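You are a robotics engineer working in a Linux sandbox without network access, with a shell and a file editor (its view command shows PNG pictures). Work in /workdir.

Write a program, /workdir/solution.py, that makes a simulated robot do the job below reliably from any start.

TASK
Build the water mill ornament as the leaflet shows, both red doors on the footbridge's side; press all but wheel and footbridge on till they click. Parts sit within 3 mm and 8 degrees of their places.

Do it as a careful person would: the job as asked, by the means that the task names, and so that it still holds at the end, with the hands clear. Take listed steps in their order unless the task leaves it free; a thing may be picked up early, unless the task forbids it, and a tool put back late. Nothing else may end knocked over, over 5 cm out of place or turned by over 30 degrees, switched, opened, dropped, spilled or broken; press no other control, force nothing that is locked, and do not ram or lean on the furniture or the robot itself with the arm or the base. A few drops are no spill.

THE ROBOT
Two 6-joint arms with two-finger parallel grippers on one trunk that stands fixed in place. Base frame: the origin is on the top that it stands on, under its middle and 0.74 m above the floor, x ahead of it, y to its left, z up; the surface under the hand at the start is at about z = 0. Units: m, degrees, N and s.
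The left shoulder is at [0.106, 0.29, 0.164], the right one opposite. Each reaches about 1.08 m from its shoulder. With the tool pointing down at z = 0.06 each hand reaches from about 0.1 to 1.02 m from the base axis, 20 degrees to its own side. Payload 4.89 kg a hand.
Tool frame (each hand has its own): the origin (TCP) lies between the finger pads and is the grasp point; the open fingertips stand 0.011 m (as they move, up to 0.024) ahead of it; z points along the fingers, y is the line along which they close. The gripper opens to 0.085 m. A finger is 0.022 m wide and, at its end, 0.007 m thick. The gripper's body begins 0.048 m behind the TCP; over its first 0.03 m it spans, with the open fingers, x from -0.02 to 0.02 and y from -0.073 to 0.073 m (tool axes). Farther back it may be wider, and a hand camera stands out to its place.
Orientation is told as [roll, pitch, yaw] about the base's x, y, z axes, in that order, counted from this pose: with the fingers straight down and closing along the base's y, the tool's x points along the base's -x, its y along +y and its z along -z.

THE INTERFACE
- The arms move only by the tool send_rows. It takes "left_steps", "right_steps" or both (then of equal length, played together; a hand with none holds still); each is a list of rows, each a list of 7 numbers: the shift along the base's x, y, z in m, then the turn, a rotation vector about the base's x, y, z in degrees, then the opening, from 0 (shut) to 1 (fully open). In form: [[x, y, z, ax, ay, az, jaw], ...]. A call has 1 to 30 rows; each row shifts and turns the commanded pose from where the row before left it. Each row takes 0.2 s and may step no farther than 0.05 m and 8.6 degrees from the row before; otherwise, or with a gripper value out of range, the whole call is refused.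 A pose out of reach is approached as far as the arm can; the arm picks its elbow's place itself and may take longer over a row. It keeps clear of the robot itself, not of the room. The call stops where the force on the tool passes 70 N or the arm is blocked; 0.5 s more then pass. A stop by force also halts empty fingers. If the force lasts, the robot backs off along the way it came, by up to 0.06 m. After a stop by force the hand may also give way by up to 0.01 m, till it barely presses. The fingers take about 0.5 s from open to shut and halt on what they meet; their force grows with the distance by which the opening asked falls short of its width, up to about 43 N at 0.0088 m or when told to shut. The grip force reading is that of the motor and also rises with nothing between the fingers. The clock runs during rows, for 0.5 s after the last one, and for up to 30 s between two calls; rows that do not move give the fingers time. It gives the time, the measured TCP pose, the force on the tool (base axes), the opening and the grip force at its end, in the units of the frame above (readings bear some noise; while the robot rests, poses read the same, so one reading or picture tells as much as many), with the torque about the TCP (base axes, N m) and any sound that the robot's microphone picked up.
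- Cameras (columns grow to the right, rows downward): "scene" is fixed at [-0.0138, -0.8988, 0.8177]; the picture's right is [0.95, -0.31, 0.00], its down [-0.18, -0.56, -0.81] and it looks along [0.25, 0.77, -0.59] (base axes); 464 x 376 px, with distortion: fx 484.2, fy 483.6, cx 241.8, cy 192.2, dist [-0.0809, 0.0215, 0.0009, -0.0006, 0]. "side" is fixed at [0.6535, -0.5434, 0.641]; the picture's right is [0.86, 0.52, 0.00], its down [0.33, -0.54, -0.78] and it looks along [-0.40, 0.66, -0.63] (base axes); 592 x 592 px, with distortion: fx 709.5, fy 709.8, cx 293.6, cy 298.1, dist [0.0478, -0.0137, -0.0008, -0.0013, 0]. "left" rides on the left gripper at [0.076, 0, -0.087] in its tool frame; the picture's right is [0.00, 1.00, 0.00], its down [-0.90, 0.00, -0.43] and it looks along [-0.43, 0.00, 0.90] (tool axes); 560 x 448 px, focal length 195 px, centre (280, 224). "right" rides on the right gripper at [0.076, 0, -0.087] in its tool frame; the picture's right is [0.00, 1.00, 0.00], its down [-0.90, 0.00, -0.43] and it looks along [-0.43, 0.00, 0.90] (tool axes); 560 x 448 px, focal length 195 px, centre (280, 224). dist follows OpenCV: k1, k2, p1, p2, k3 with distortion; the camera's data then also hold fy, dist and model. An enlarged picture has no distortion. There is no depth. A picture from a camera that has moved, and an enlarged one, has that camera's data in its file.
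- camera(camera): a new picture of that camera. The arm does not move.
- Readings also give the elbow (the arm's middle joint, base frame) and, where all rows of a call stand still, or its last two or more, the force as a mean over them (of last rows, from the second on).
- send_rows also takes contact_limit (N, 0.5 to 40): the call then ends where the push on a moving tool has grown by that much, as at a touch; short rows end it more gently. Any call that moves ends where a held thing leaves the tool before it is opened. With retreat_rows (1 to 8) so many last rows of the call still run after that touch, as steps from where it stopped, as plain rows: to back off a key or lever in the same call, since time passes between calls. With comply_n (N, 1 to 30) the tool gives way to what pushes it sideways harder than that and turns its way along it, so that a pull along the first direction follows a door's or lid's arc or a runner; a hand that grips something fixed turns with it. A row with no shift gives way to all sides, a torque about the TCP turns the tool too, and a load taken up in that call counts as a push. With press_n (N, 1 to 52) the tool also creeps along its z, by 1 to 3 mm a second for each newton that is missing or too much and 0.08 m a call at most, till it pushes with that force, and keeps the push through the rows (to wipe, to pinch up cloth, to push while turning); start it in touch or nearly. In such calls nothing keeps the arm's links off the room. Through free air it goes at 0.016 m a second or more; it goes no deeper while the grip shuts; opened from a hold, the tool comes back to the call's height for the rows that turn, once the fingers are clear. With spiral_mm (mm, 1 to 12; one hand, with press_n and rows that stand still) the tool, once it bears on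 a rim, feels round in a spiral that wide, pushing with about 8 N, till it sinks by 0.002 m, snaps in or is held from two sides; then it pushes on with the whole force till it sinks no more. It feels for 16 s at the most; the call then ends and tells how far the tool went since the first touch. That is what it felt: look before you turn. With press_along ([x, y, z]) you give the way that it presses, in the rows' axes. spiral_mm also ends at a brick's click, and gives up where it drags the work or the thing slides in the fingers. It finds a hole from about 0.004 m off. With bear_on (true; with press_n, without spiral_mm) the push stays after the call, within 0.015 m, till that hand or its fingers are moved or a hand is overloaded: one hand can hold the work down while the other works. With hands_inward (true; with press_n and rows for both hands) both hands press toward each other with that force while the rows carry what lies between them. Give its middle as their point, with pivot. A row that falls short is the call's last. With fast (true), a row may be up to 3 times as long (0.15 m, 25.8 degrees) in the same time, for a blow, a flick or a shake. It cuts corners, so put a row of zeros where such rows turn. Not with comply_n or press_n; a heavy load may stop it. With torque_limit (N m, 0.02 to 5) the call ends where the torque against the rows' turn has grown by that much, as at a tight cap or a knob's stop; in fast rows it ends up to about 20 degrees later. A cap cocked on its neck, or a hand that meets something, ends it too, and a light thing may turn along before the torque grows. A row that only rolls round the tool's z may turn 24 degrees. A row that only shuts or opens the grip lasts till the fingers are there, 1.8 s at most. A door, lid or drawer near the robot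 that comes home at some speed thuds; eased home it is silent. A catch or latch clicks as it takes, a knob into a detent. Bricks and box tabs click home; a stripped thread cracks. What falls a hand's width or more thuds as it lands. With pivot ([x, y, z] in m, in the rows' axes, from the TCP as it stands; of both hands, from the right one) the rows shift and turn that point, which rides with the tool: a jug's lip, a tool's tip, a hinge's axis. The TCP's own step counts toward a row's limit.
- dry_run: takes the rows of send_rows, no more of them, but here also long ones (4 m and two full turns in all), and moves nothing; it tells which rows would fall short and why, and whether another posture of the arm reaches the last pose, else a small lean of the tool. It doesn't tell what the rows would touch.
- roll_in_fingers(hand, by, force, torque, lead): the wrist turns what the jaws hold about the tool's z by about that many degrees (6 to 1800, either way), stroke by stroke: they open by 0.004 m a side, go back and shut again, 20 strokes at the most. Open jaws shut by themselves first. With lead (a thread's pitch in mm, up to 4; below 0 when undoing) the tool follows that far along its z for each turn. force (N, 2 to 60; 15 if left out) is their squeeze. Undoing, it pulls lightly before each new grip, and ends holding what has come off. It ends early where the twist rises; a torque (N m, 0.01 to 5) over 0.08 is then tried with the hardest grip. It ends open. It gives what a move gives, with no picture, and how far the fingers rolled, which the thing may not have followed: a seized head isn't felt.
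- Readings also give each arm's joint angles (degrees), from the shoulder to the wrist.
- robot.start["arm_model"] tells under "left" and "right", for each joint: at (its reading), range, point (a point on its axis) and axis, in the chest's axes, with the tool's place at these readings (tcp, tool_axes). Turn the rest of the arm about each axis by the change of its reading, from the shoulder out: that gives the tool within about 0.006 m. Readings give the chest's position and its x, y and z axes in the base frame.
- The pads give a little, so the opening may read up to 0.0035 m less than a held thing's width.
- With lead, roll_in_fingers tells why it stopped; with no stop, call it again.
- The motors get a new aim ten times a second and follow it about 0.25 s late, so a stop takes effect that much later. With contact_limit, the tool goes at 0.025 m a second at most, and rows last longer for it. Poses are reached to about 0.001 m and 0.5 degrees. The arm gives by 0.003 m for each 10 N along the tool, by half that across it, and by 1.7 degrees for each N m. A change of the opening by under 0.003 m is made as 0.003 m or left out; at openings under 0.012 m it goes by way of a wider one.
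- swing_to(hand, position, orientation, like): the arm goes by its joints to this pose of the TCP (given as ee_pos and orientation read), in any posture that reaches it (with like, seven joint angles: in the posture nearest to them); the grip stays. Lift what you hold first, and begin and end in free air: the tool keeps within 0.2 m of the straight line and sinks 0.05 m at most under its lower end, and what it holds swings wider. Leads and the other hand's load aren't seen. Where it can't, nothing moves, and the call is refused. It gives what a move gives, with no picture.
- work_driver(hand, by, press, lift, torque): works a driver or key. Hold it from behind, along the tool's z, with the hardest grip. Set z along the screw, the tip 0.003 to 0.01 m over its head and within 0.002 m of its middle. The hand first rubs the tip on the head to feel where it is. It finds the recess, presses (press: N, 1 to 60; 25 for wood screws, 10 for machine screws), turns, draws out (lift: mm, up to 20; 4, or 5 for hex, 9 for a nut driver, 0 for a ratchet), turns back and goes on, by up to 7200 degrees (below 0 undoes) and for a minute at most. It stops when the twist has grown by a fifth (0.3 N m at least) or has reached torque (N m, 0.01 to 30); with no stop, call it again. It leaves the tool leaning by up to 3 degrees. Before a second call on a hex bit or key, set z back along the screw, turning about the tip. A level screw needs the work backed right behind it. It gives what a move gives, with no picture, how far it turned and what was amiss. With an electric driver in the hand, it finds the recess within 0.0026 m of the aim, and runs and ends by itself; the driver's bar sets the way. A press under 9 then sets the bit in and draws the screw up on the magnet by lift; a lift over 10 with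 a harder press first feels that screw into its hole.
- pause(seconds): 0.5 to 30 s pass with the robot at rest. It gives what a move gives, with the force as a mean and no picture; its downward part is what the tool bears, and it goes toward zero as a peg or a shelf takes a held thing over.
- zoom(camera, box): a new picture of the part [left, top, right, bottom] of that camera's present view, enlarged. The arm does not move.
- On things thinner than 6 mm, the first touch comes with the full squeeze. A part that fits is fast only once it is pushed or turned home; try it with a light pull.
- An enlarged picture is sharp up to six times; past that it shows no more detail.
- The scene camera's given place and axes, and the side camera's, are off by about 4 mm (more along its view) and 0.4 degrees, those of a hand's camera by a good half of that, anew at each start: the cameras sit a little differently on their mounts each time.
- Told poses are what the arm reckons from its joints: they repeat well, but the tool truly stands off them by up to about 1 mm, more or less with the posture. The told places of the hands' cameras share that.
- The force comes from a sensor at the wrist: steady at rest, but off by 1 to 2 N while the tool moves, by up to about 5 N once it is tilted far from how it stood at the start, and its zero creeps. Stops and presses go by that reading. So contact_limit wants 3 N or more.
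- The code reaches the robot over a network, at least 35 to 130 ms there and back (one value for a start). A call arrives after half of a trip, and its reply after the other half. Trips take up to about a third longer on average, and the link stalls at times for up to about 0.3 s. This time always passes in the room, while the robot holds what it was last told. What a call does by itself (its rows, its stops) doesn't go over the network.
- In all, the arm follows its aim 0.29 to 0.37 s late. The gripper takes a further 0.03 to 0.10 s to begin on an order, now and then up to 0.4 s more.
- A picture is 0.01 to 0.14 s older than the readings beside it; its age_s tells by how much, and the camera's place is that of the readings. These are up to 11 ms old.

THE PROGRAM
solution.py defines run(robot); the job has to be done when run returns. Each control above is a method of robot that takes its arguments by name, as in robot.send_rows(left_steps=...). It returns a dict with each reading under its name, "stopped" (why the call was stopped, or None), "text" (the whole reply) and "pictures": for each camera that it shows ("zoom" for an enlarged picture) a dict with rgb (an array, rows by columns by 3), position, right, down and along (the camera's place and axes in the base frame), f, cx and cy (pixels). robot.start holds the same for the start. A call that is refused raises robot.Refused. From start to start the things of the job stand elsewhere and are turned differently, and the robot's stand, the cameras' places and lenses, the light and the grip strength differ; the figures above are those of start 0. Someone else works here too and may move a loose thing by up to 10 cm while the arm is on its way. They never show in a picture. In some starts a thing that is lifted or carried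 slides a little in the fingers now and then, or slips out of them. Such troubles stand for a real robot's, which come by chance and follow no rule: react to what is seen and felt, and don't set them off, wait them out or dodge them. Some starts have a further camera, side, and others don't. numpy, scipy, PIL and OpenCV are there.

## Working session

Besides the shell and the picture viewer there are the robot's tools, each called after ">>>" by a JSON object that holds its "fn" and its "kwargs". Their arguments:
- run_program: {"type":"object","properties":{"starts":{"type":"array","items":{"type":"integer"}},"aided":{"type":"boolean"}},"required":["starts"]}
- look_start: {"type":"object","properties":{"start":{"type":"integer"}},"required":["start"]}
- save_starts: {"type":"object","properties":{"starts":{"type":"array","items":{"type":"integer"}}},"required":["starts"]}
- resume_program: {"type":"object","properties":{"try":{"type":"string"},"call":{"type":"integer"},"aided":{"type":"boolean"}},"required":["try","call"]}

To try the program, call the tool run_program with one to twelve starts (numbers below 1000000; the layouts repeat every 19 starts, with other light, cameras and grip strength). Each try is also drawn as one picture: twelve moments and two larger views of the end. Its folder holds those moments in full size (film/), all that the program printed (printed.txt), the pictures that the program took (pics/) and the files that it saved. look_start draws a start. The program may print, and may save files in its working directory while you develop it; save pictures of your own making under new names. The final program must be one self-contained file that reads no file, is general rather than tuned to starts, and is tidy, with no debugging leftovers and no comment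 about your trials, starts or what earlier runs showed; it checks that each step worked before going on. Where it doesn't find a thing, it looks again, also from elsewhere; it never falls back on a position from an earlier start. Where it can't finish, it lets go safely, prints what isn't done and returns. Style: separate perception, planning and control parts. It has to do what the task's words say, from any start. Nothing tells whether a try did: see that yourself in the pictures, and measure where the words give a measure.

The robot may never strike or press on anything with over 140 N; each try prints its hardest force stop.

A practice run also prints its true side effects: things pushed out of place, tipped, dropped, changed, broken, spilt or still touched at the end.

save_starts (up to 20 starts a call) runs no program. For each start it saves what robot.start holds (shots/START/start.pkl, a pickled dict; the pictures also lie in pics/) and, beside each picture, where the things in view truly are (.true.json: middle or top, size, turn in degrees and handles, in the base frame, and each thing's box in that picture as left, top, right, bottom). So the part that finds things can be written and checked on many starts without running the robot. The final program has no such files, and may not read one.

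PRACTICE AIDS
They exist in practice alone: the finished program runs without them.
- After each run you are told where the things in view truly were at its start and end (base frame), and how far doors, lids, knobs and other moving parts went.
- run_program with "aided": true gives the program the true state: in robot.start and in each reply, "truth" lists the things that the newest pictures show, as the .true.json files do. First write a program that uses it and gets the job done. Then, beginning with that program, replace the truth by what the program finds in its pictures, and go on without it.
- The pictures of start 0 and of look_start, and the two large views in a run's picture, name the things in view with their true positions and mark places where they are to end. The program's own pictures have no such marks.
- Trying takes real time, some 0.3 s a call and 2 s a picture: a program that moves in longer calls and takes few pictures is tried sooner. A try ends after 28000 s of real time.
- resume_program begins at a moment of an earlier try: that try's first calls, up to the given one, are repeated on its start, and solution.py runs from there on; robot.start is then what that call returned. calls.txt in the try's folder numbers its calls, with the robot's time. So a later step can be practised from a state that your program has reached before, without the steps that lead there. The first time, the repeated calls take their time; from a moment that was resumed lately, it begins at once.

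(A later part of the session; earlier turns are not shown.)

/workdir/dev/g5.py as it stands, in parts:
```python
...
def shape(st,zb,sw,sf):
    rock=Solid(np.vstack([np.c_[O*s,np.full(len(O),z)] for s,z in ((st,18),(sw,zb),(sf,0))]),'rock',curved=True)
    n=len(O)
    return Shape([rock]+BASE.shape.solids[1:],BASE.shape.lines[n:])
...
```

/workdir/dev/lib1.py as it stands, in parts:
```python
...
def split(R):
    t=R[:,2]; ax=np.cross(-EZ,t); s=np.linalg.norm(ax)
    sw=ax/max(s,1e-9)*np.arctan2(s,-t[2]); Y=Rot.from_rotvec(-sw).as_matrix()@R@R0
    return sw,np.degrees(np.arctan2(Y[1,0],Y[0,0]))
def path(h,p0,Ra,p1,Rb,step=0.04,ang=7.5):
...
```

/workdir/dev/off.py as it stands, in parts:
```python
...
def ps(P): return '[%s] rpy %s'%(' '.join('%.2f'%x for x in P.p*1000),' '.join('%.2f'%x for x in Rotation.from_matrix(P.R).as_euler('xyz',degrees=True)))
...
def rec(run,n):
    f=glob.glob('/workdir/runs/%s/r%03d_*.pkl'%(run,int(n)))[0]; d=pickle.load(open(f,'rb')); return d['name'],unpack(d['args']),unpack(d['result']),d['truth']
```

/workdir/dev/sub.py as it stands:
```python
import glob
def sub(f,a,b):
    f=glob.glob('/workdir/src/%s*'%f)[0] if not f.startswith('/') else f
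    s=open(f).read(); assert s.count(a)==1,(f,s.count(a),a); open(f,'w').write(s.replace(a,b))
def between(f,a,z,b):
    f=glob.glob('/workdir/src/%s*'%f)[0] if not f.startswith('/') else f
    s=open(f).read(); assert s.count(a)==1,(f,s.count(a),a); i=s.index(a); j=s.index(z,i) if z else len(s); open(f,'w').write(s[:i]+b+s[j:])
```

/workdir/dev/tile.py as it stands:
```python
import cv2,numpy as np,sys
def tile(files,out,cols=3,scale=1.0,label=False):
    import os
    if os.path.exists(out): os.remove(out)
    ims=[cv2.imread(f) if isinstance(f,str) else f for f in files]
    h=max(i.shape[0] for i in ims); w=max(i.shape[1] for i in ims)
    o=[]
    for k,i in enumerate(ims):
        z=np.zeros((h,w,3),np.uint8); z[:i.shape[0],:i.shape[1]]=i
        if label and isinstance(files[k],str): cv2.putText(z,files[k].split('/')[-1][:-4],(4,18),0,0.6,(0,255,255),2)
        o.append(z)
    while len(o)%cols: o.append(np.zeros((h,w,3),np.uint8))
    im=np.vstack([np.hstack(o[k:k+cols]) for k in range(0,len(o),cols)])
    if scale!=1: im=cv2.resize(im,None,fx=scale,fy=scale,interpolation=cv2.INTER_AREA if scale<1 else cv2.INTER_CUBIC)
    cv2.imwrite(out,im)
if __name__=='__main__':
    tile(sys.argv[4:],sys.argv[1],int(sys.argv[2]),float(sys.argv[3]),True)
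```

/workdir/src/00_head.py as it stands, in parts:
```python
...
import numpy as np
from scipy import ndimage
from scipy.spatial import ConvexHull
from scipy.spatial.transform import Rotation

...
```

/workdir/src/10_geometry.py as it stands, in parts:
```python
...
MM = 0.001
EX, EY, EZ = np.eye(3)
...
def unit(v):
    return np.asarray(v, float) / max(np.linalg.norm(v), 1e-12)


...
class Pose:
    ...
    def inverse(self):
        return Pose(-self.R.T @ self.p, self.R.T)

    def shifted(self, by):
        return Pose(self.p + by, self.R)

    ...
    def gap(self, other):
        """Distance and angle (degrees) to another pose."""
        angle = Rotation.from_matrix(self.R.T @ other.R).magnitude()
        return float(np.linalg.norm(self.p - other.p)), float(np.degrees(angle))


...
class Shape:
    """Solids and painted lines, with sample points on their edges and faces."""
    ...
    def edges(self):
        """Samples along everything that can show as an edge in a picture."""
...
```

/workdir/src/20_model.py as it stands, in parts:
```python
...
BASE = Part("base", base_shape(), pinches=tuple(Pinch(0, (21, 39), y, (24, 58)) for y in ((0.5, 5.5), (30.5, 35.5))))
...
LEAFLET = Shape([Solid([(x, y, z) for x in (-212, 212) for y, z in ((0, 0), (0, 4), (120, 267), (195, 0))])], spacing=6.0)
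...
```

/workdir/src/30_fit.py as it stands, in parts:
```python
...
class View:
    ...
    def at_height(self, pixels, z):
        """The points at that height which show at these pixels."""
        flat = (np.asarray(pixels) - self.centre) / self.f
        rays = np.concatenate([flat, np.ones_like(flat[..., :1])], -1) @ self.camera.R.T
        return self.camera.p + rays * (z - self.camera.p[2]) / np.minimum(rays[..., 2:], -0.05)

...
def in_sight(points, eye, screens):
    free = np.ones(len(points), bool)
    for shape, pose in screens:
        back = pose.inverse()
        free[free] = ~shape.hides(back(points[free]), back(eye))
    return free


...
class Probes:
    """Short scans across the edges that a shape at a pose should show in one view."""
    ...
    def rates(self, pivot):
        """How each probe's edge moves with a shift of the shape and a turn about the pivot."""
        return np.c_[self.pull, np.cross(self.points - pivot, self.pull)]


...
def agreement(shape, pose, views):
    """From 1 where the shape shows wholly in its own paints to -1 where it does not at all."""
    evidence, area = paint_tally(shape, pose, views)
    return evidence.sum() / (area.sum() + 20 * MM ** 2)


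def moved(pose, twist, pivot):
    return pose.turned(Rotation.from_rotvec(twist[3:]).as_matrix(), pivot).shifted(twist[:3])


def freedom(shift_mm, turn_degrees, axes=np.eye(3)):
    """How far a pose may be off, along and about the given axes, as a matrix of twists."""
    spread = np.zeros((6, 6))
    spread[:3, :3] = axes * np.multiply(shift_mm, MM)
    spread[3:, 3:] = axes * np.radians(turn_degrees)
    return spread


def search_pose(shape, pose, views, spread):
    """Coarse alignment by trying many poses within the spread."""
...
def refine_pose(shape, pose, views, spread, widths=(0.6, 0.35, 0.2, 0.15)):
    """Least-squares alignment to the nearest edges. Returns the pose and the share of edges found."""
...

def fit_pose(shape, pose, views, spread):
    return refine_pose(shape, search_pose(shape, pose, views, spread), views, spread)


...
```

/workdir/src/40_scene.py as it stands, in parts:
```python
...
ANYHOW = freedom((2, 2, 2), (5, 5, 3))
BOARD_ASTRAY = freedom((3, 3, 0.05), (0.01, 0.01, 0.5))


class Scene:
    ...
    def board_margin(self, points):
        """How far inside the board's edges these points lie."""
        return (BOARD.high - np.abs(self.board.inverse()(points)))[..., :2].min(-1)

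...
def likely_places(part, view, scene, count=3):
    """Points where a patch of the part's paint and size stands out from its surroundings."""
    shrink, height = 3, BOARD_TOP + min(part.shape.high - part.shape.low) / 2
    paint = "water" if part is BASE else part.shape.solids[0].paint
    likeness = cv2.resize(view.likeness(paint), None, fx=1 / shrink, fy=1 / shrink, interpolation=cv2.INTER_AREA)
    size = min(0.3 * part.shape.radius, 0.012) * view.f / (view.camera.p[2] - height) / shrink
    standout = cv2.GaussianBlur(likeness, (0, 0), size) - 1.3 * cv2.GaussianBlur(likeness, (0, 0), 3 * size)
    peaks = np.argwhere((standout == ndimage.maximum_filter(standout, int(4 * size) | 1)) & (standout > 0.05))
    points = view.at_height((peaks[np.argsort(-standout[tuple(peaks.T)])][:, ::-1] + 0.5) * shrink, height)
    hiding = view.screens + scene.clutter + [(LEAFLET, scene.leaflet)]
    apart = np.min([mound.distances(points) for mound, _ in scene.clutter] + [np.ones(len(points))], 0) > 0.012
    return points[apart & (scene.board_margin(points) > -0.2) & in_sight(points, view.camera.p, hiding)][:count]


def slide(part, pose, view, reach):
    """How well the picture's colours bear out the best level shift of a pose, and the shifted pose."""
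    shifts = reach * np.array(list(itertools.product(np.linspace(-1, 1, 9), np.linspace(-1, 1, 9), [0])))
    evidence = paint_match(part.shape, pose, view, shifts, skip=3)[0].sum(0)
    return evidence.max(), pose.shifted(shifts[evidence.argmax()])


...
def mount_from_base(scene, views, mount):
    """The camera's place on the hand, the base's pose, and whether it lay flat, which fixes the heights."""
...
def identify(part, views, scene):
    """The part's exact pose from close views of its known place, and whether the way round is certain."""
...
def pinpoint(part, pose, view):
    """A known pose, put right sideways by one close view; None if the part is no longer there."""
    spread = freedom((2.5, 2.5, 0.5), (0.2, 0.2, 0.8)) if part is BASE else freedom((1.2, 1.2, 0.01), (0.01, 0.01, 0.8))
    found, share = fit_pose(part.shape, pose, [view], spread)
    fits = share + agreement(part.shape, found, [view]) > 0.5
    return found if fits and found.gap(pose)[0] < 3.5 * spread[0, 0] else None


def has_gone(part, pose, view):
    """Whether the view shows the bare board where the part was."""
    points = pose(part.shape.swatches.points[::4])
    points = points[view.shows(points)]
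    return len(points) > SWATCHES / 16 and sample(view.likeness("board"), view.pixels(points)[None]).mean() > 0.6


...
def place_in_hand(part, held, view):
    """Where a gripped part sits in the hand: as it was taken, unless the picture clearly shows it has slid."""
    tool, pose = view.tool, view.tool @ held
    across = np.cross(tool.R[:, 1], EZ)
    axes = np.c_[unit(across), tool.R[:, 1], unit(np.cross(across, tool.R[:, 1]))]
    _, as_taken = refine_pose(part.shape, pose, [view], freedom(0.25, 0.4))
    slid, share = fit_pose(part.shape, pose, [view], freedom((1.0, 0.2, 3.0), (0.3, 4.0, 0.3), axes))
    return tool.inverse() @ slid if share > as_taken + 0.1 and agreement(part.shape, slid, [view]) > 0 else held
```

View /workdir/view/a.png

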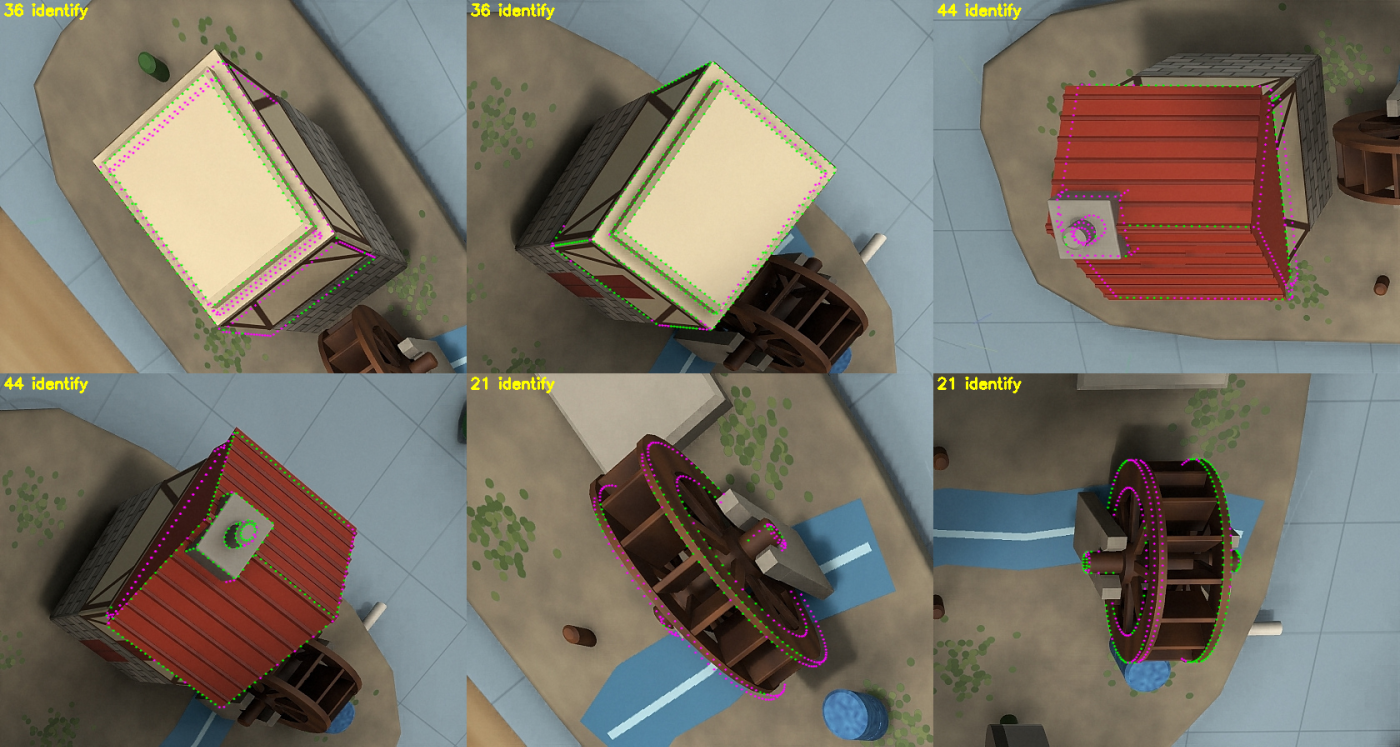

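```bash
cd /workdir/dev; python3 - <<'E'
from sub import *
between('30','def fit_pose(shape, pose, views, spread):',None,'''def pull_of(shape, pose, view, found, share):
    """What the pose found in one view asks of another pose: the probes, their weights and their weighted offsets."""
    probes = Probes(shape, found, view, 1 * MM)
    root = np.sqrt(probes.weights / max(probes.weights.sum(), 1.0) * share * 8) / (0.1 * MM)
    return probes, root[:, None], ((probes.points - pose(shape.edges.points[probes.index])) * probes.pull).sum(1) * root


def best_step(rows, offsets, spread):
    rows = np.vstack(rows) @ spread
    return spread @ np.linalg.solve(rows.T @ rows + np.eye(len(spread)), rows.T @ np.concatenate(offsets))


def fit_pose(shape, pose, views, spread):
    """The best pose within the spread and the share of edges found. Each of several views may be a little off."""
    pose = search_pose(shape, pose, views, spread)
    if len(views) == 1:
        return refine_pose(shape, pose, views, spread)
    for align, leeway in ((fit_pose, 1.3), (refine_pose, 0.5)):
        seen = [align(shape, pose, [view], freedom((leeway, leeway, 0.01), leeway, view.camera.R)) for view in views]
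        pulls, pivot = [pull_of(shape, pose, view, *fit) for view, fit in zip(views, seen)], pose(shape.middle)
        rows = [0.3 * probes.rates(pivot) * root for probes, root, _ in pulls]
        pose = moved(pose, best_step(rows, [0.3 * offsets for _, _, offsets in pulls], spread), pivot)
    return pose, float(np.mean([share for _, share in seen]))


def fit_mount(shape, pose, views, mount, spread):
    """The camera's place on the hand and the shape's pose that make all the views agree."""
    pulls = [pull_of(shape, pose, view, *fit_pose(shape, pose, [view], freedom(3.5, 1.0))) for view in views]
    pivot = pose(shape.middle)
    rows = [np.c_[probes.rates(pivot), -probes.rates(view.camera.p) @ np.kron(np.eye(2), view.tool.R)] * root
            for view, (probes, root, _) in zip(views, pulls)]
    step = best_step(rows, [offsets for _, _, offsets in pulls], block_diag(spread, freedom(2.0, 0.4)))
    return moved(mount, step[6:], mount.p), moved(pose, step[:6], pivot)
''')
sub('00','from scipy import ndimage\n','from scipy import ndimage\nfrom scipy.linalg import block_diag\n')
between('40','    size = min(0.3 * part.shape.radius','def slide(','''    pixel = shrink * (view.camera.p[2] - height) / view.f
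    size = min(0.3 * part.shape.radius, 0.012) / pixel
    standout = cv2.GaussianBlur(likeness, (0, 0), size) - 1.3 * cv2.GaussianBlur(likeness, (0, 0), 3 * size)
    peaks = np.argwhere((standout == ndimage.maximum_filter(standout, int(4 * size) | 1)) & (standout > 0.05))
    peaks = peaks[np.argsort(-standout[tuple(peaks.T)])]
    points = view.at_height((peaks[:, ::-1] + 0.5) * shrink, height)
    patches, _ = ndimage.label(cv2.GaussianBlur(likeness, (0, 0), size) > 0.05)
    small = np.bincount(patches.ravel())[patches[tuple(peaks.T)]] < (5 * part.shape.radius / pixel) ** 2
    plausible = scene.board_margin(points) > np.where(small, -0.2, 0.0)
    return points[plausible & in_sight(points, view.camera.p, view.screens + [(LEAFLET, scene.leaflet)])][:count]


''')
between('40','    found, share = fit_pose(part.shape, pose, [view], spread)\n    fits =','def has_gone','''    near, far = refine_pose(part.shape, pose, [view], 0.5 * spread), fit_pose(part.shape, pose, [view], spread)
    found, share = far if far[1] > near[1] + 0.04 else near
    fits = share + agreement(part.shape, found, [view]) > 0.5
    return found if fits and found.gap(pose)[0] < 3.5 * spread[0, 0] else None


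''')
between('40','    across = np.cross(tool.R[:, 1], EZ)',None,'''    across = unit(np.cross(tool.R[:, 1], EZ))
    axes = np.c_[across, tool.R[:, 1], np.cross(across, tool.R[:, 1])]
    merit = lambda fit: fit[1] + 0.5 * agreement(part.shape, fit[0], [view])
    as_taken = refine_pose(part.shape, pose, [view], freedom(0.25, 0.4))
    slid = max((fit_pose(part.shape, pose.shifted(-drop * axes[:, 2]), [view], freedom((0.5, 0.2, 2.0), (0.3, 4.0, 0.3), axes))
                for drop in np.arange(0, LONGEST_SLIDE, 4 * MM)), key=merit)
    return tool.inverse() @ slid[0] if merit(slid) > merit(as_taken) + 0.1 else held
''')
sub('40','BOARD_ASTRAY = freedom((3, 3, 0.05), (0.01, 0.01, 0.5))\n','BOARD_ASTRAY = freedom((3, 3, 0.05), (0.01, 0.01, 0.5))\nLONGEST_SLIDE = 0.033\n')
E
cat > g7.py <<'E'
from off import *
import time
np.set_printoptions(precision=1)
TN={'base':'ornament rock base','stone storey':'stone mill storey','timbered storey':'timbered mill storey','roof':'mill roof','wheel':'mill wheel','air stone':'air stone','green plant':'green plastic plant','red plant':'red plastic plant','wheel rest':'wooden wheel rest'}
def terr(part,P,t):
    t=[x for x in t or [] if x['name']==TN.get(part.name,part.name)]
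    return '' if not t or P is None else '%s t%s'%((P(part.shape.middle)-t[0]['centre'])*1000,t[0]['tilt'])
def dd(A,B): return 'None' if A is None or B is None else '%s %s'%((B.p-A.p)*1000,Rotation.from_matrix(B.R@A.R.T).as_rotvec(degrees=True))
if __name__=='__main__':
  kind=sys.argv[1]; only=sys.argv[2]
  for run in sys.argv[3:]:
    for f in sorted(glob.glob('/workdir/runs/%s/r*_%s.pkl'%(run,kind))):
        run_=f.split('/')[-2]; n=os.path.basename(f)[1:4]; name,a,r,t=rec(run_,n); t0=time.time()
        if kind=='mount_from_base':
            m,P,flat=mount_from_base(*a); print(run_,n,dd(a[2],m),'old',dd(a[2],r[0]),ps(P)); continue
        part=a[0]
        if only!='all' and only not in part.name: continue
        if kind=='identify':
            P,sure=identify(*a); print(run_,n,part.name,len(a[1]),sure,terr(part,P,t),'| old',r[1],terr(part,r[0],t),'up %.2f'%(P.R[2,2] if P else 0),'%.1fs'%(time.time()-t0))
        if kind=='pinpoint':
            P=pinpoint(*a); print(run_,n,part.name,terr(part,P,t),'| old',terr(part,r,t))
        if kind=='place_in_hand':
            H=place_in_hand(*a); T=a[2].tool; print(run_,n,part.name,dd(T@a[1],T@H),terr(part,T@H,t),'| old',terr(part,T@r,t),'%.1fs'%(time.time()-t0))
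E
export OMP_NUM_THREADS=1; (python3 g7.py mount_from_base all '01[46]_*';python3 g7.py pinpoint base '016_*'; python3 g7.py place_in_hand all '01[46]_*') > a.out 2>&1 & python3 g7.py identify all 016_start2 016_start27 > b.out 2>&1; wait; cat a.out b.out
```

```text
014_start2 002 [-0.7 -1.   3.4] [0.1 0.2 0.2] old [-0.  -1.1  3.6] [ 0.1 -0.   0.2] [305.94 51.14 9.00] rpy -0.02 0.12 -90.02
016_start18 002 [ 3.5 -0.9 -2.3] [ 0.3 -0.  -0.1] old [ 4.3 -1.  -2.1] [ 0.3 -0.3 -0.1] [222.14 -2.74 9.00] rpy -0.01 -0.11 -89.90
016_start18 006 [ 1.4  1.1 -0.4] [ 0.2  0.  -0. ] old [ 1.5  0.7 -0.8] [ 0.1  0.  -0.1] [222.33 -2.22 9.00] rpy -0.04 -0.04 -89.74
016_start2 002 [-0.6 -1.1  3.4] [0.  0.2 0.2] old [ 0.1 -1.2  3.7] [ 0.  -0.   0.3] [305.95 51.07 9.00] rpy -0.02 0.10 -90.06
016_start27 002 [ 0.  -2.   4.4] [ 0.  -0.3 -0.1] old [-0.2 -2.2  4. ] [-0.  -0.2 -0.1] [221.43 42.12 9.00] rpy 0.00 -0.01 -91.56
016_start18 048 base [ 4.2 -0.3  0.2] t0 | old [ 4.2  0.  -0.3] t0
016_start18 054 base [4.  0.1 0.1] t0 | old [ 4.1  0.1 -0.1] t0
016_start18 061 base [4.5 0.5 0.3] t0 | old [4.5 0.2 0. ] t0
016_start18 063 base [4.6 0.5 0.6] t0 | old [4.6 0.3 0.5] t0
016_start18 065 base [4.7 0.3 0.4] t0 | old [4.7 0.1 0.3] t0
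016_start2 012 base [5.2 0.5 1. ] t0 | old [ 5.7 -0.4  2. ] t0
016_start2 014 base [ 4.5 -0.8  1. ] t0 | old [ 4.9 -1.7  2. ] t0
016_start2 020 base [3.9 0.3 0.3] t0 | old [3.9 0.3 0.2] t0
016_start2 027 base [4.3 0.5 0.1] t0 | old [ 3.9  0.6 -0.4] t0
016_start2 035 base [3.9 0.4 0.5] t0 | old [4.  0.6 0.7] t0
016_start2 043 base [4.1 0.8 0.1] t0 | old [4.2 0.8 0.2] t0
016_start27 013 base [ 3.6  0.4 -0.3] t0 | old [ 3.6  0.3 -0.1] t0
016_start27 019 base [3.9 0.  0.4] t0 | old [3.9 0.  0.3] t0
016_start27 026 base [ 4.4  0.4 -0.1] t0 | old [ 4.   0.5 -0.6] t0
016_start27 034 base [4.6 0.5 0.3] t0 | old [4.9 1.  0.1] t0
016_start27 040 base [4.7 0.4 0.2] t0 | old [ 4.9  0.4 -0.1] t0
014_start2 006 air stone [0. 0. 0.] [0. 0. 0.] [ 1.4 -0.3  2.8] t3 | old [ 1.4 -0.3  2.8] t3 0.2s
014_start2 013 air stone [0. 0. 0.] [0. 0. 0.] [-0.   0.3 -0.3] t0 | old [-0.   0.3 -0.3] t0 0.2s
014_start2 015 air stone [0. 0. 0.] [0. 0. 0.] [ 0.2 -0.4 -0.6] t1 | old [ 0.2 -0.4 -0.6] t1 0.2s
014_start2 023 wheel [ 0.2 -2.5 -5.1] [-1.7  0.3 -0.1] [ 0.5 -2.6 -6.9] t1 | old [ 0.3 -0.1 -1.8] t1 0.2s
014_start2 032 stone storey [0. 0. 0.] [0. 0. 0.] [0.  0.4 0.5] t0 | old [0.  0.4 0.5] t0 0.4s
016_start18 009 air stone [0. 0. 0.] [0. 0. 0.] [ 1.  -0.1  1.2] t0 | old [ 1.  -0.1  1.2] t0 0.3s
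016_start18 047 air stone [0. 0. 0.] [0. 0. 0.] [ 0.1 -0.1 -0.1] t0 | old [ 0.1 -0.1 -0.1] t0 0.3s
016_start18 053 wheel [0. 0. 0.] [0. 0. 0.] [ 0.4 -0.2  0.8] t0 | old [ 0.4 -0.2  0.8] t0 0.3s
016_start18 060 stone storey [  0.2  -0.1 -22.2] [-0.   0.   0.2] [ 0.5 -0.3 -0.2] t0 | old [ 0.3 -0.2 22. ] t0 0.5s
016_start18 062 stone storey [  0.1  -0.1 -22.2] [ 0.1 -0.1  0.2] [0.1 0.2 0.3] t0 | old [ 0.1  0.3 22.5] t0 0.4s
016_start18 064 stone storey [  0.2  -0.1 -22.2] [ 0.  -0.   0.2] [ 0.1 -0.1  0.1] t0 | old [-0.1 -0.1 22.2] t0 0.4s
016_start2 006 air stone [-0.5  1.  -3.3] [-0.2  0.1  0.5] [ 0.4 -0.   1.8] t0 | old [0.5 0.  1.8] t0 0.3s
016_start2 011 air stone [0. 0. 0.] [0. 0. 0.] [-0.3  0.8 -0.4] t1 | old [-0.3  0.8 -0.4] t1 0.3s
016_start2 013 air stone [0. 0. 0.] [0. 0. 0.] [ 0.2 -0.1 -0.3] t1 | old [ 0.2 -0.1 -0.3] t1 0.3s
016_start2 019 wheel [0. 0. 0.] [0. 0. 0.] [ 0.1 -0.2 -0.5] t0 | old [ 0.1 -0.2 -0.5] t0 0.3s
016_start2 026 stone storey [0. 0. 0.] [0. 0. 0.] [ 0.2  0.6 -0.9] t0 | old [ 0.2  0.6 -0.9] t0 0.4s
016_start2 034 timbered storey [0. 0. 0.] [0. 0. 0.] [ 0.5 -0.3 -1. ] t0 | old [ 0.5 -0.3 -1. ] t0 0.4s
016_start2 042 roof [0. 0. 0.] [0. 0. 0.] [-0.2 -0.1  0.2] t0 | old [-0.2 -0.1  0.2] t0 0.3s
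016_start27 006 air stone [0. 0. 0.] [0. 0. 0.] [0.3 0.1 0. ] t90 | old [0.3 0.1 0. ] t90 0.3s
016_start27 009 air stone [0. 0. 0.] [0. 0. 0.] [ 0.2 -0.4  0.2] t2 | old [ 0.2 -0.4  0.2] t2 0.3s
016_start27 012 air stone [0. 0. 0.] [0. 0. 0.] [-0.2  0.7  0. ] t0 | old [-0.2  0.7  0. ] t0 0.3s
016_start27 018 wheel [0. 0. 0.] [0. 0. 0.] [-0.3 -0.1 -0.5] t1 | old [-0.3 -0.1 -0.5] t1 0.3s
016_start27 025 stone storey [0. 0. 0.] [0. 0. 0.] [0.  0.3 0. ] t0 | old [0.  0.3 0. ] t0 0.4s
016_start27 033 timbered storey [0. 0. 0.] [0. 0. 0.] [ 0.2  0.  -0.2] t0 | old [ 0.2  0.  -0.2] t0 0.4s
016_start27 039 roof [0. 0. 0.] [0. 0. 0.] [1.2 0.1 0. ] t0 | old [1.2 0.1 0. ] t0 0.4s
016_start2 004 air stone 2 True [0.1 0.3 0.2] t90 | old True [0.2 0.3 0.4] t90 up 0.01 1.9s
016_start2 007 air stone 2 True [0.4 1.2 0. ] t0 | old False [0.  0.9 0. ] t0 up 1.00 0.9s
016_start2 008 air stone 3 True [0.4 1.1 0. ] t0 | old False [0.1 1.  0. ] t0 up 1.00 1.2s
016_start2 009 air stone 4 True [0.4 1.1 0. ] t0 | old True [0.2 1.  0. ] t0 up 1.00 1.6s
016_start2 017 wheel 2 True [ 0.2  1.6 -0.6] t0 | old True [ 0.2  1.6 -0.6] t0 up 1.00 1.8s
016_start2 021 wheel 2 True [-0.6  1.2 -1. ] t0 | old True [-0.2  0.1 -2. ] t0 up 1.00 1.1s
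016_start2 024 stone storey 2 True [ 0.3  0.8 -0.5] t0 | old True [ 0.1  0.8 -0.5] t0 up 1.00 1.8s
016_start2 028 stone storey 2 True [-0.1  0.4 -1.5] t0 | old True [-0.3  0.5 -0.2] t0 up 1.00 2.2s
016_start2 032 timbered storey 2 True [-0.  -0.2 -0.5] t0 | old True [ 0.3  0.2 -0.5] t0 up 1.00 1.8s
016_start2 036 timbered storey 2 True [-0.7  0.9 -0.3] t0 | old True [-0.7 -0.4 -1.9] t0 up 1.00 2.1s
016_start2 040 roof 2 True [-0.2  0.5 -0. ] t0 | old True [-0.1  0.6  0. ] t0 up 1.00 1.4s
016_start2 044 roof 2 True [-0.2  0.6 -0.7] t0 | old True [ 0.  -0.7 -3.1] t0 up 1.00 1.4s
016_start2 048 chimney pot 2 False [ 28.6 538.8  -5. ] t88 | old False [ 25.6 539.  -14.4] t88 up 1.00 2.0s
016_start2 049 chimney pot 3 False [ 25.4 539.7 -14.2] t88 | old False [ 26.4 538.2  -8.8] t88 up -0.39 1.2s
016_start2 050 chimney pot 4 False [ 25.5 539.6 -14.1] t88 | old False [ 28.2 539.3  -8.8] t88 up -0.42 1.6s
016_start2 053 chimney pot 2 False  | old False [ 27.3 539.5  -8.8] t88 up 0.00 0.6s
016_start2 054 chimney pot 3 False  | old False  up 0.00 0.8s
016_start2 057 chimney pot 2 False [ 28.9 543.3  -8.8] t88 | old False [ 28.4 543.2  -8.8] t88 up 0.03 1.0s
016_start2 058 chimney pot 3 False  | old False [ 27.9 539.5  -8.8] t88 up 0.00 0.9s
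016_start2 059 chimney pot 4 False  | old False  up 0.00 0.8s
016_start2 062 chimney pot 2 False [ 29.6 538.2  -8.8] t88 | old False [ 26.1 538.3  -8.8] t88 up -0.03 0.6s
016_start2 063 chimney pot 3 False [ 26.9 539.9 -13.2] t88 | old False [ 26.4 539.7 -14.5] t88 up -0.45 0.9s
016_start2 064 chimney pot 4 False [ 26.8 539.9 -13.2] t88 | old False [ 28.5 539.3  -8.8] t88 up -0.44 1.1s
016_start2 067 chimney pot 2 False [ 24.9 540.3  -8.8] t88 | old False [ 25.  540.5  -8.8] t88 up 0.03 0.7s
016_start2 068 chimney pot 3 False [ 25.4 540.2  -8.8] t88 | old False [ 24.7 540.4  -8.8] t88 up 0.03 0.9s
016_start2 069 chimney pot 4 False [ 25.3 539.8  -8.8] t88 | old False [ 25.  540.4  -8.8] t88 up 0.03 1.3s
016_start2 072 chimney pot 2 False [ 25.9 540.5  -5. ] t88 | old False [ 25.3 539.6 -11.6] t88 up -1.00 0.7s
016_start2 073 chimney pot 3 False [ 26.1 538.7  -8.8] t88 | old False [ 26.6 539.7  -8.8] t88 up 0.03 1.0s
016_start2 074 chimney pot 4 False [ 27.4 539.1  -8.8] t88 | old False [ 26.6 539.6  -8.8] t88 up 0.03 1.8s
016_start2 077 chimney pot 2 False [ 29.9 538.3  -8.8] t88 | old False [ 24.9 540.6  -8.8] t88 up -0.03 1.0s
016_start2 078 chimney pot 3 False [ 29.3 538.6  -8.8] t88 | old False [ 23.1 540.2  -9.2] t88 up -0.03 1.3s
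016_start2 079 chimney pot 4 False [ 29.2 539.1  -8.8] t88 | old False [ 24.7 540.1  -8.8] t88 up 0.03 1.7s
016_start2 082 chimney pot 2 False [ 26.2 538.7  -8.8] t88 | old False [ 25.3 539.2 -11. ] t88 up 0.03 0.9s
016_start2 083 chimney pot 3 False [ 25.6 538.6  -8.8] t88 | old False [ 25.8 540.6 -14.7] t88 up 0.03 1.3s
016_start2 084 chimney pot 4 False [ 26.8 538.5  -8.8] t88 | old False [ 26.1 539.8 -13.9] t88 up 0.03 1.6s
016_start2 087 chimney pot 2 False  | old False [ 27.1 538.3  -8.8] t88 up 0.00 0.5s
016_start2 088 chimney pot 3 False  | old False [ 27.1 538.3  -8.8] t88 up 0.00 0.7s
016_start2 089 chimney pot 4 False [ 32.5 538.1  -5. ] t88 | old False [ 28.5 539.3  -8.8] t88 up -1.00 1.2s
016_start2 092 chimney pot 2 False [ 28.4 544.3  -8.8] t88 | old False [ 28.7 544.8  -8.8] t88 up 0.03 0.6s
016_start2 093 chimney pot 3 False [ 27.5 544.5  -8.8] t88 | old False [ 28.7 544.8  -8.8] t88 up 0.03 0.9s
016_start2 094 chimney pot 4 False [ 39.6 541.7  -8.8] t88 | old False [ 26.2 545.2  -8.8] t88 up 0.03 1.4s
016_start27 004 air stone 2 True [ 0.2  0.4 -0.1] t90 | old True [ 0.1  0.7 -0.1] t90 up 0.00 0.7s
016_start27 007 air stone 2 True [-0.   0.8 -0. ] t90 | old True [ 0.4  1.1 -0. ] t90 up 0.00 0.9s
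016_start27 010 air stone 2 True [ 0.1 -0.2  0. ] t0 | old True [ 0.1 -0.2 -0. ] t0 up 1.00 0.9s
016_start27 016 wheel 2 True [ 0.1  0.5 -0.4] t0 | old True [ 0.1  0.5 -0.6] t0 up 1.00 1.4s
016_start27 020 wheel 2 True [-0.1  0.8 -0.2] t0 | old True [-0.3  0.9 -0.4] t0 up 1.00 1.2s
016_start27 023 stone storey 2 True [ 0.  -0.1 -0.5] t0 | old True [-0.2 -0.3 -0.5] t0 up 1.00 1.8s
016_start27 027 stone storey 2 True [ 0.2  0.1 -1.5] t0 | old True [ 0.6  0.1 -0.9] t0 up 1.00 2.2s
016_start27 031 timbered storey 2 True [ 0.6  0.5 -0.5] t0 | old True [ 0.6  0.5 -0.5] t0 up 1.00 1.8s
016_start27 037 roof 2 True [0.8 0.5 0. ] t0 | old True [1.2 0.6 0. ] t0 up 1.00 1.3s
016_start27 041 roof 2 True [ 0.7 -0.1 -1. ] t0 | old True [ 0.7  0.1 -0.6] t0 up 1.00 1.3s
016_start27 045 chimney pot 2 False [ 16.2 529.8  -8.8] t88 | old False [ 16.8 529.5  -8.8] t88 up -0.03 0.8s
016_start27 046 chimney pot 3 False  | old False  up 0.00 0.7s
016_start27 049 chimney pot 2 False  | old False  up 0.00 0.3s
016_start27 052 chimney pot 2 False  | old False  up 0.00 0.3s
016_start27 055 chimney pot 2 False  | old False  up 0.00 0.3s
016_start27 058 chimney pot 2 False  | old False  up 0.00 0.3s
016_start27 061 chimney pot 2 False  | old False  up 0.00 0.3s
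016_start27 064 chimney pot 2 False  | old False  up 0.00 0.3s
016_start27 067 chimney pot 2 False  | old False  up 0.00 0.3s
016_start27 070 chimney pot 2 False  | old False  up 0.00 0.3s
016_start27 073 chimney pot 2 False [ 19.3 529.   -8.8] t88 | old False [ 16.8 530.4 -16.6] t88 up 0.03 0.8s
016_start27 074 chimney pot 3 False  | old False  up 0.00 0.7s
```

```bash
cd /workdir/dev; cat > g8.py <<'E'
from g7 import *
rock=copy.copy(BASE.shape.solids[0]); rock.drawn=False
inner=Shape([rock]+BASE.shape.solids[1:],BASE.shape.lines,spacing=1.2)
for run in ('014_start2','016_start2','016_start27','016_start18'):
    held=None
    for f in sorted(glob.glob('/workdir/runs/%s/r*.pkl'%run)):
        n=os.path.basename(f)[1:4]
        if 'mount' in f: B=rec(run,n)[2][1]
        if 'place_in' in f: held=rec(run,n)[1][0]
        if 'pinpoint' in f:
            name,a,r,t=rec(run,n)
            if a[0] is not BASE: continue
            v=a[2]; s=np.multiply(held.seat,MM); out=[]
            for sh,sp in ((BASE.shape,freedom((1.2,1.2,.25),(.1,.1,.4))),(BASE.shape,freedom((1.2,1.2,.02),(.01,.01,.4))),(inner,freedom((.6,.6,.25),(.05,.05,.2))),(inner,freedom((.6,.6,.02),(.01,.01,.2)))):
                P,share=refine_pose(sh,B,[v],sp); out.append('%s %.2f'%((P(s)-B(s))*1000,share))
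            print(run[-2:],n,held.name[:6],' | '.join(out))
E
export OMP_NUM_THREADS=1; python3 g8.py
```

```text
t2 014 air st [ 0.4 -0.9  0.6] 0.33 | [ 0.3 -0.8  0. ] 0.31 | [ 0.2 -0.6  0.2] 0.44 | [ 0.1 -0.6  0. ] 0.43
t2 016 air st [ 0.6 -0.8  0.8] 0.32 | [ 0.5 -0.8  0. ] 0.28 | [ 0.4 -0.6  0.3] 0.45 | [ 0.3 -0.5  0. ] 0.44
t2 024 wheel [0.4 0.  0.4] 0.48 | [ 0.3 -0.1  0. ] 0.47 | [ 0.3 -0.1  0.2] 0.52 | [ 0.3 -0.1  0. ] 0.52
t2 033 stone  [ 0.8 -0.2  0.3] 0.47 | [ 0.7 -0.3  0. ] 0.45 | [ 0.6 -0.4  0.1] 0.65 | [ 0.6 -0.4  0. ] 0.65
t2 012 air st [ 0.7 -0.8  1.1] 0.33 | [ 0.1 -0.   0. ] 0.29 | [ 0.3 -0.2  0.3] 0.52 | [0.2 0.  0. ] 0.50
t2 014 air st [ 0.9 -0.8  0.8] 0.30 | [ 0.3 -0.2  0. ] 0.29 | [ 0.5 -0.4  0.3] 0.53 | [ 0.4 -0.2  0. ] 0.50
t2 020 wheel [0.5 0.  0.3] 0.47 | [ 0.4 -0.   0. ] 0.46 | [0.4 0.  0.1] 0.51 | [ 0.4 -0.   0. ] 0.51
t2 027 stone  [0.7 0.3 0.1] 0.47 | [0.7 0.3 0. ] 0.46 | [ 0.5  0.2 -0. ] 0.58 | [0.5 0.2 0. ] 0.58
t2 035 timber [0.4 0.  0.6] 0.47 | [0.2 0.1 0. ] 0.43 | [0.2 0.1 0.4] 0.53 | [ 0. -0.  0.] 0.50
t2 043 roof [0.7 0.4 0.1] 0.41 | [0.6 0.5 0. ] 0.40 | [0.5 0.3 0.1] 0.56 | [0.5 0.5 0. ] 0.54
27 013 air st [-0.3  0.1 -0.2] 0.46 | [-0.4 -0.1 -0. ] 0.42 | [-0.3  0.2 -0.4] 0.55 | [-0.4 -0.1 -0. ] 0.52
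27 019 wheel [-0.2 -0.3  0.4] 0.43 | [-0.2 -0.3  0. ] 0.41 | [-0.2 -0.3  0.2] 0.52 | [-0.2 -0.2  0. ] 0.52
27 026 stone  [ 0.4  0.  -0.2] 0.44 | [ 0.4  0.1 -0. ] 0.43 | [ 0.1  0.  -0.2] 0.50 | [ 0.1  0.1 -0. ] 0.49
27 034 timber [0.7 0.1 0.3] 0.46 | [0.6 0.2 0. ] 0.45 | [0.4 0.1 0.3] 0.59 | [0.3 0.  0. ] 0.55
27 040 roof [0.7 0.1 0.1] 0.38 | [ 0.6 -0.1  0. ] 0.38 | [ 0.5 -0.1  0. ] 0.53 | [ 0.5 -0.   0. ] 0.53
18 048 air st [-0.6 -0.3  0.2] 0.36 | [-0.7 -0.1  0. ] 0.35 | [-0.6 -0.1  0.1] 0.41 | [-0.7 -0.   0. ] 0.41
18 054 wheel [0.1 0.1 0.2] 0.39 | [ 0. -0.  0.] 0.38 | [0.1 0.  0. ] 0.39 | [0.1 0.  0. ] 0.38
18 061 stone  [0.6 0.5 0.3] 0.27 | [0.5 0.4 0. ] 0.26 | [0.3 0.4 0.1] 0.20 | [0.3 0.3 0. ] 0.20
18 063 stone  [0.6 0.5 0.6] 0.27 | [0.5 0.4 0. ] 0.24 | [0.4 0.5 0.3] 0.19 | [0.4 0.4 0. ] 0.18
18 065 stone  [0.8 0.2 0.4] 0.25 | [0.7 0.2 0. ] 0.23 | [0.2 0.2 0.1] 0.17 | [0.3 0.2 0. ] 0.17
```

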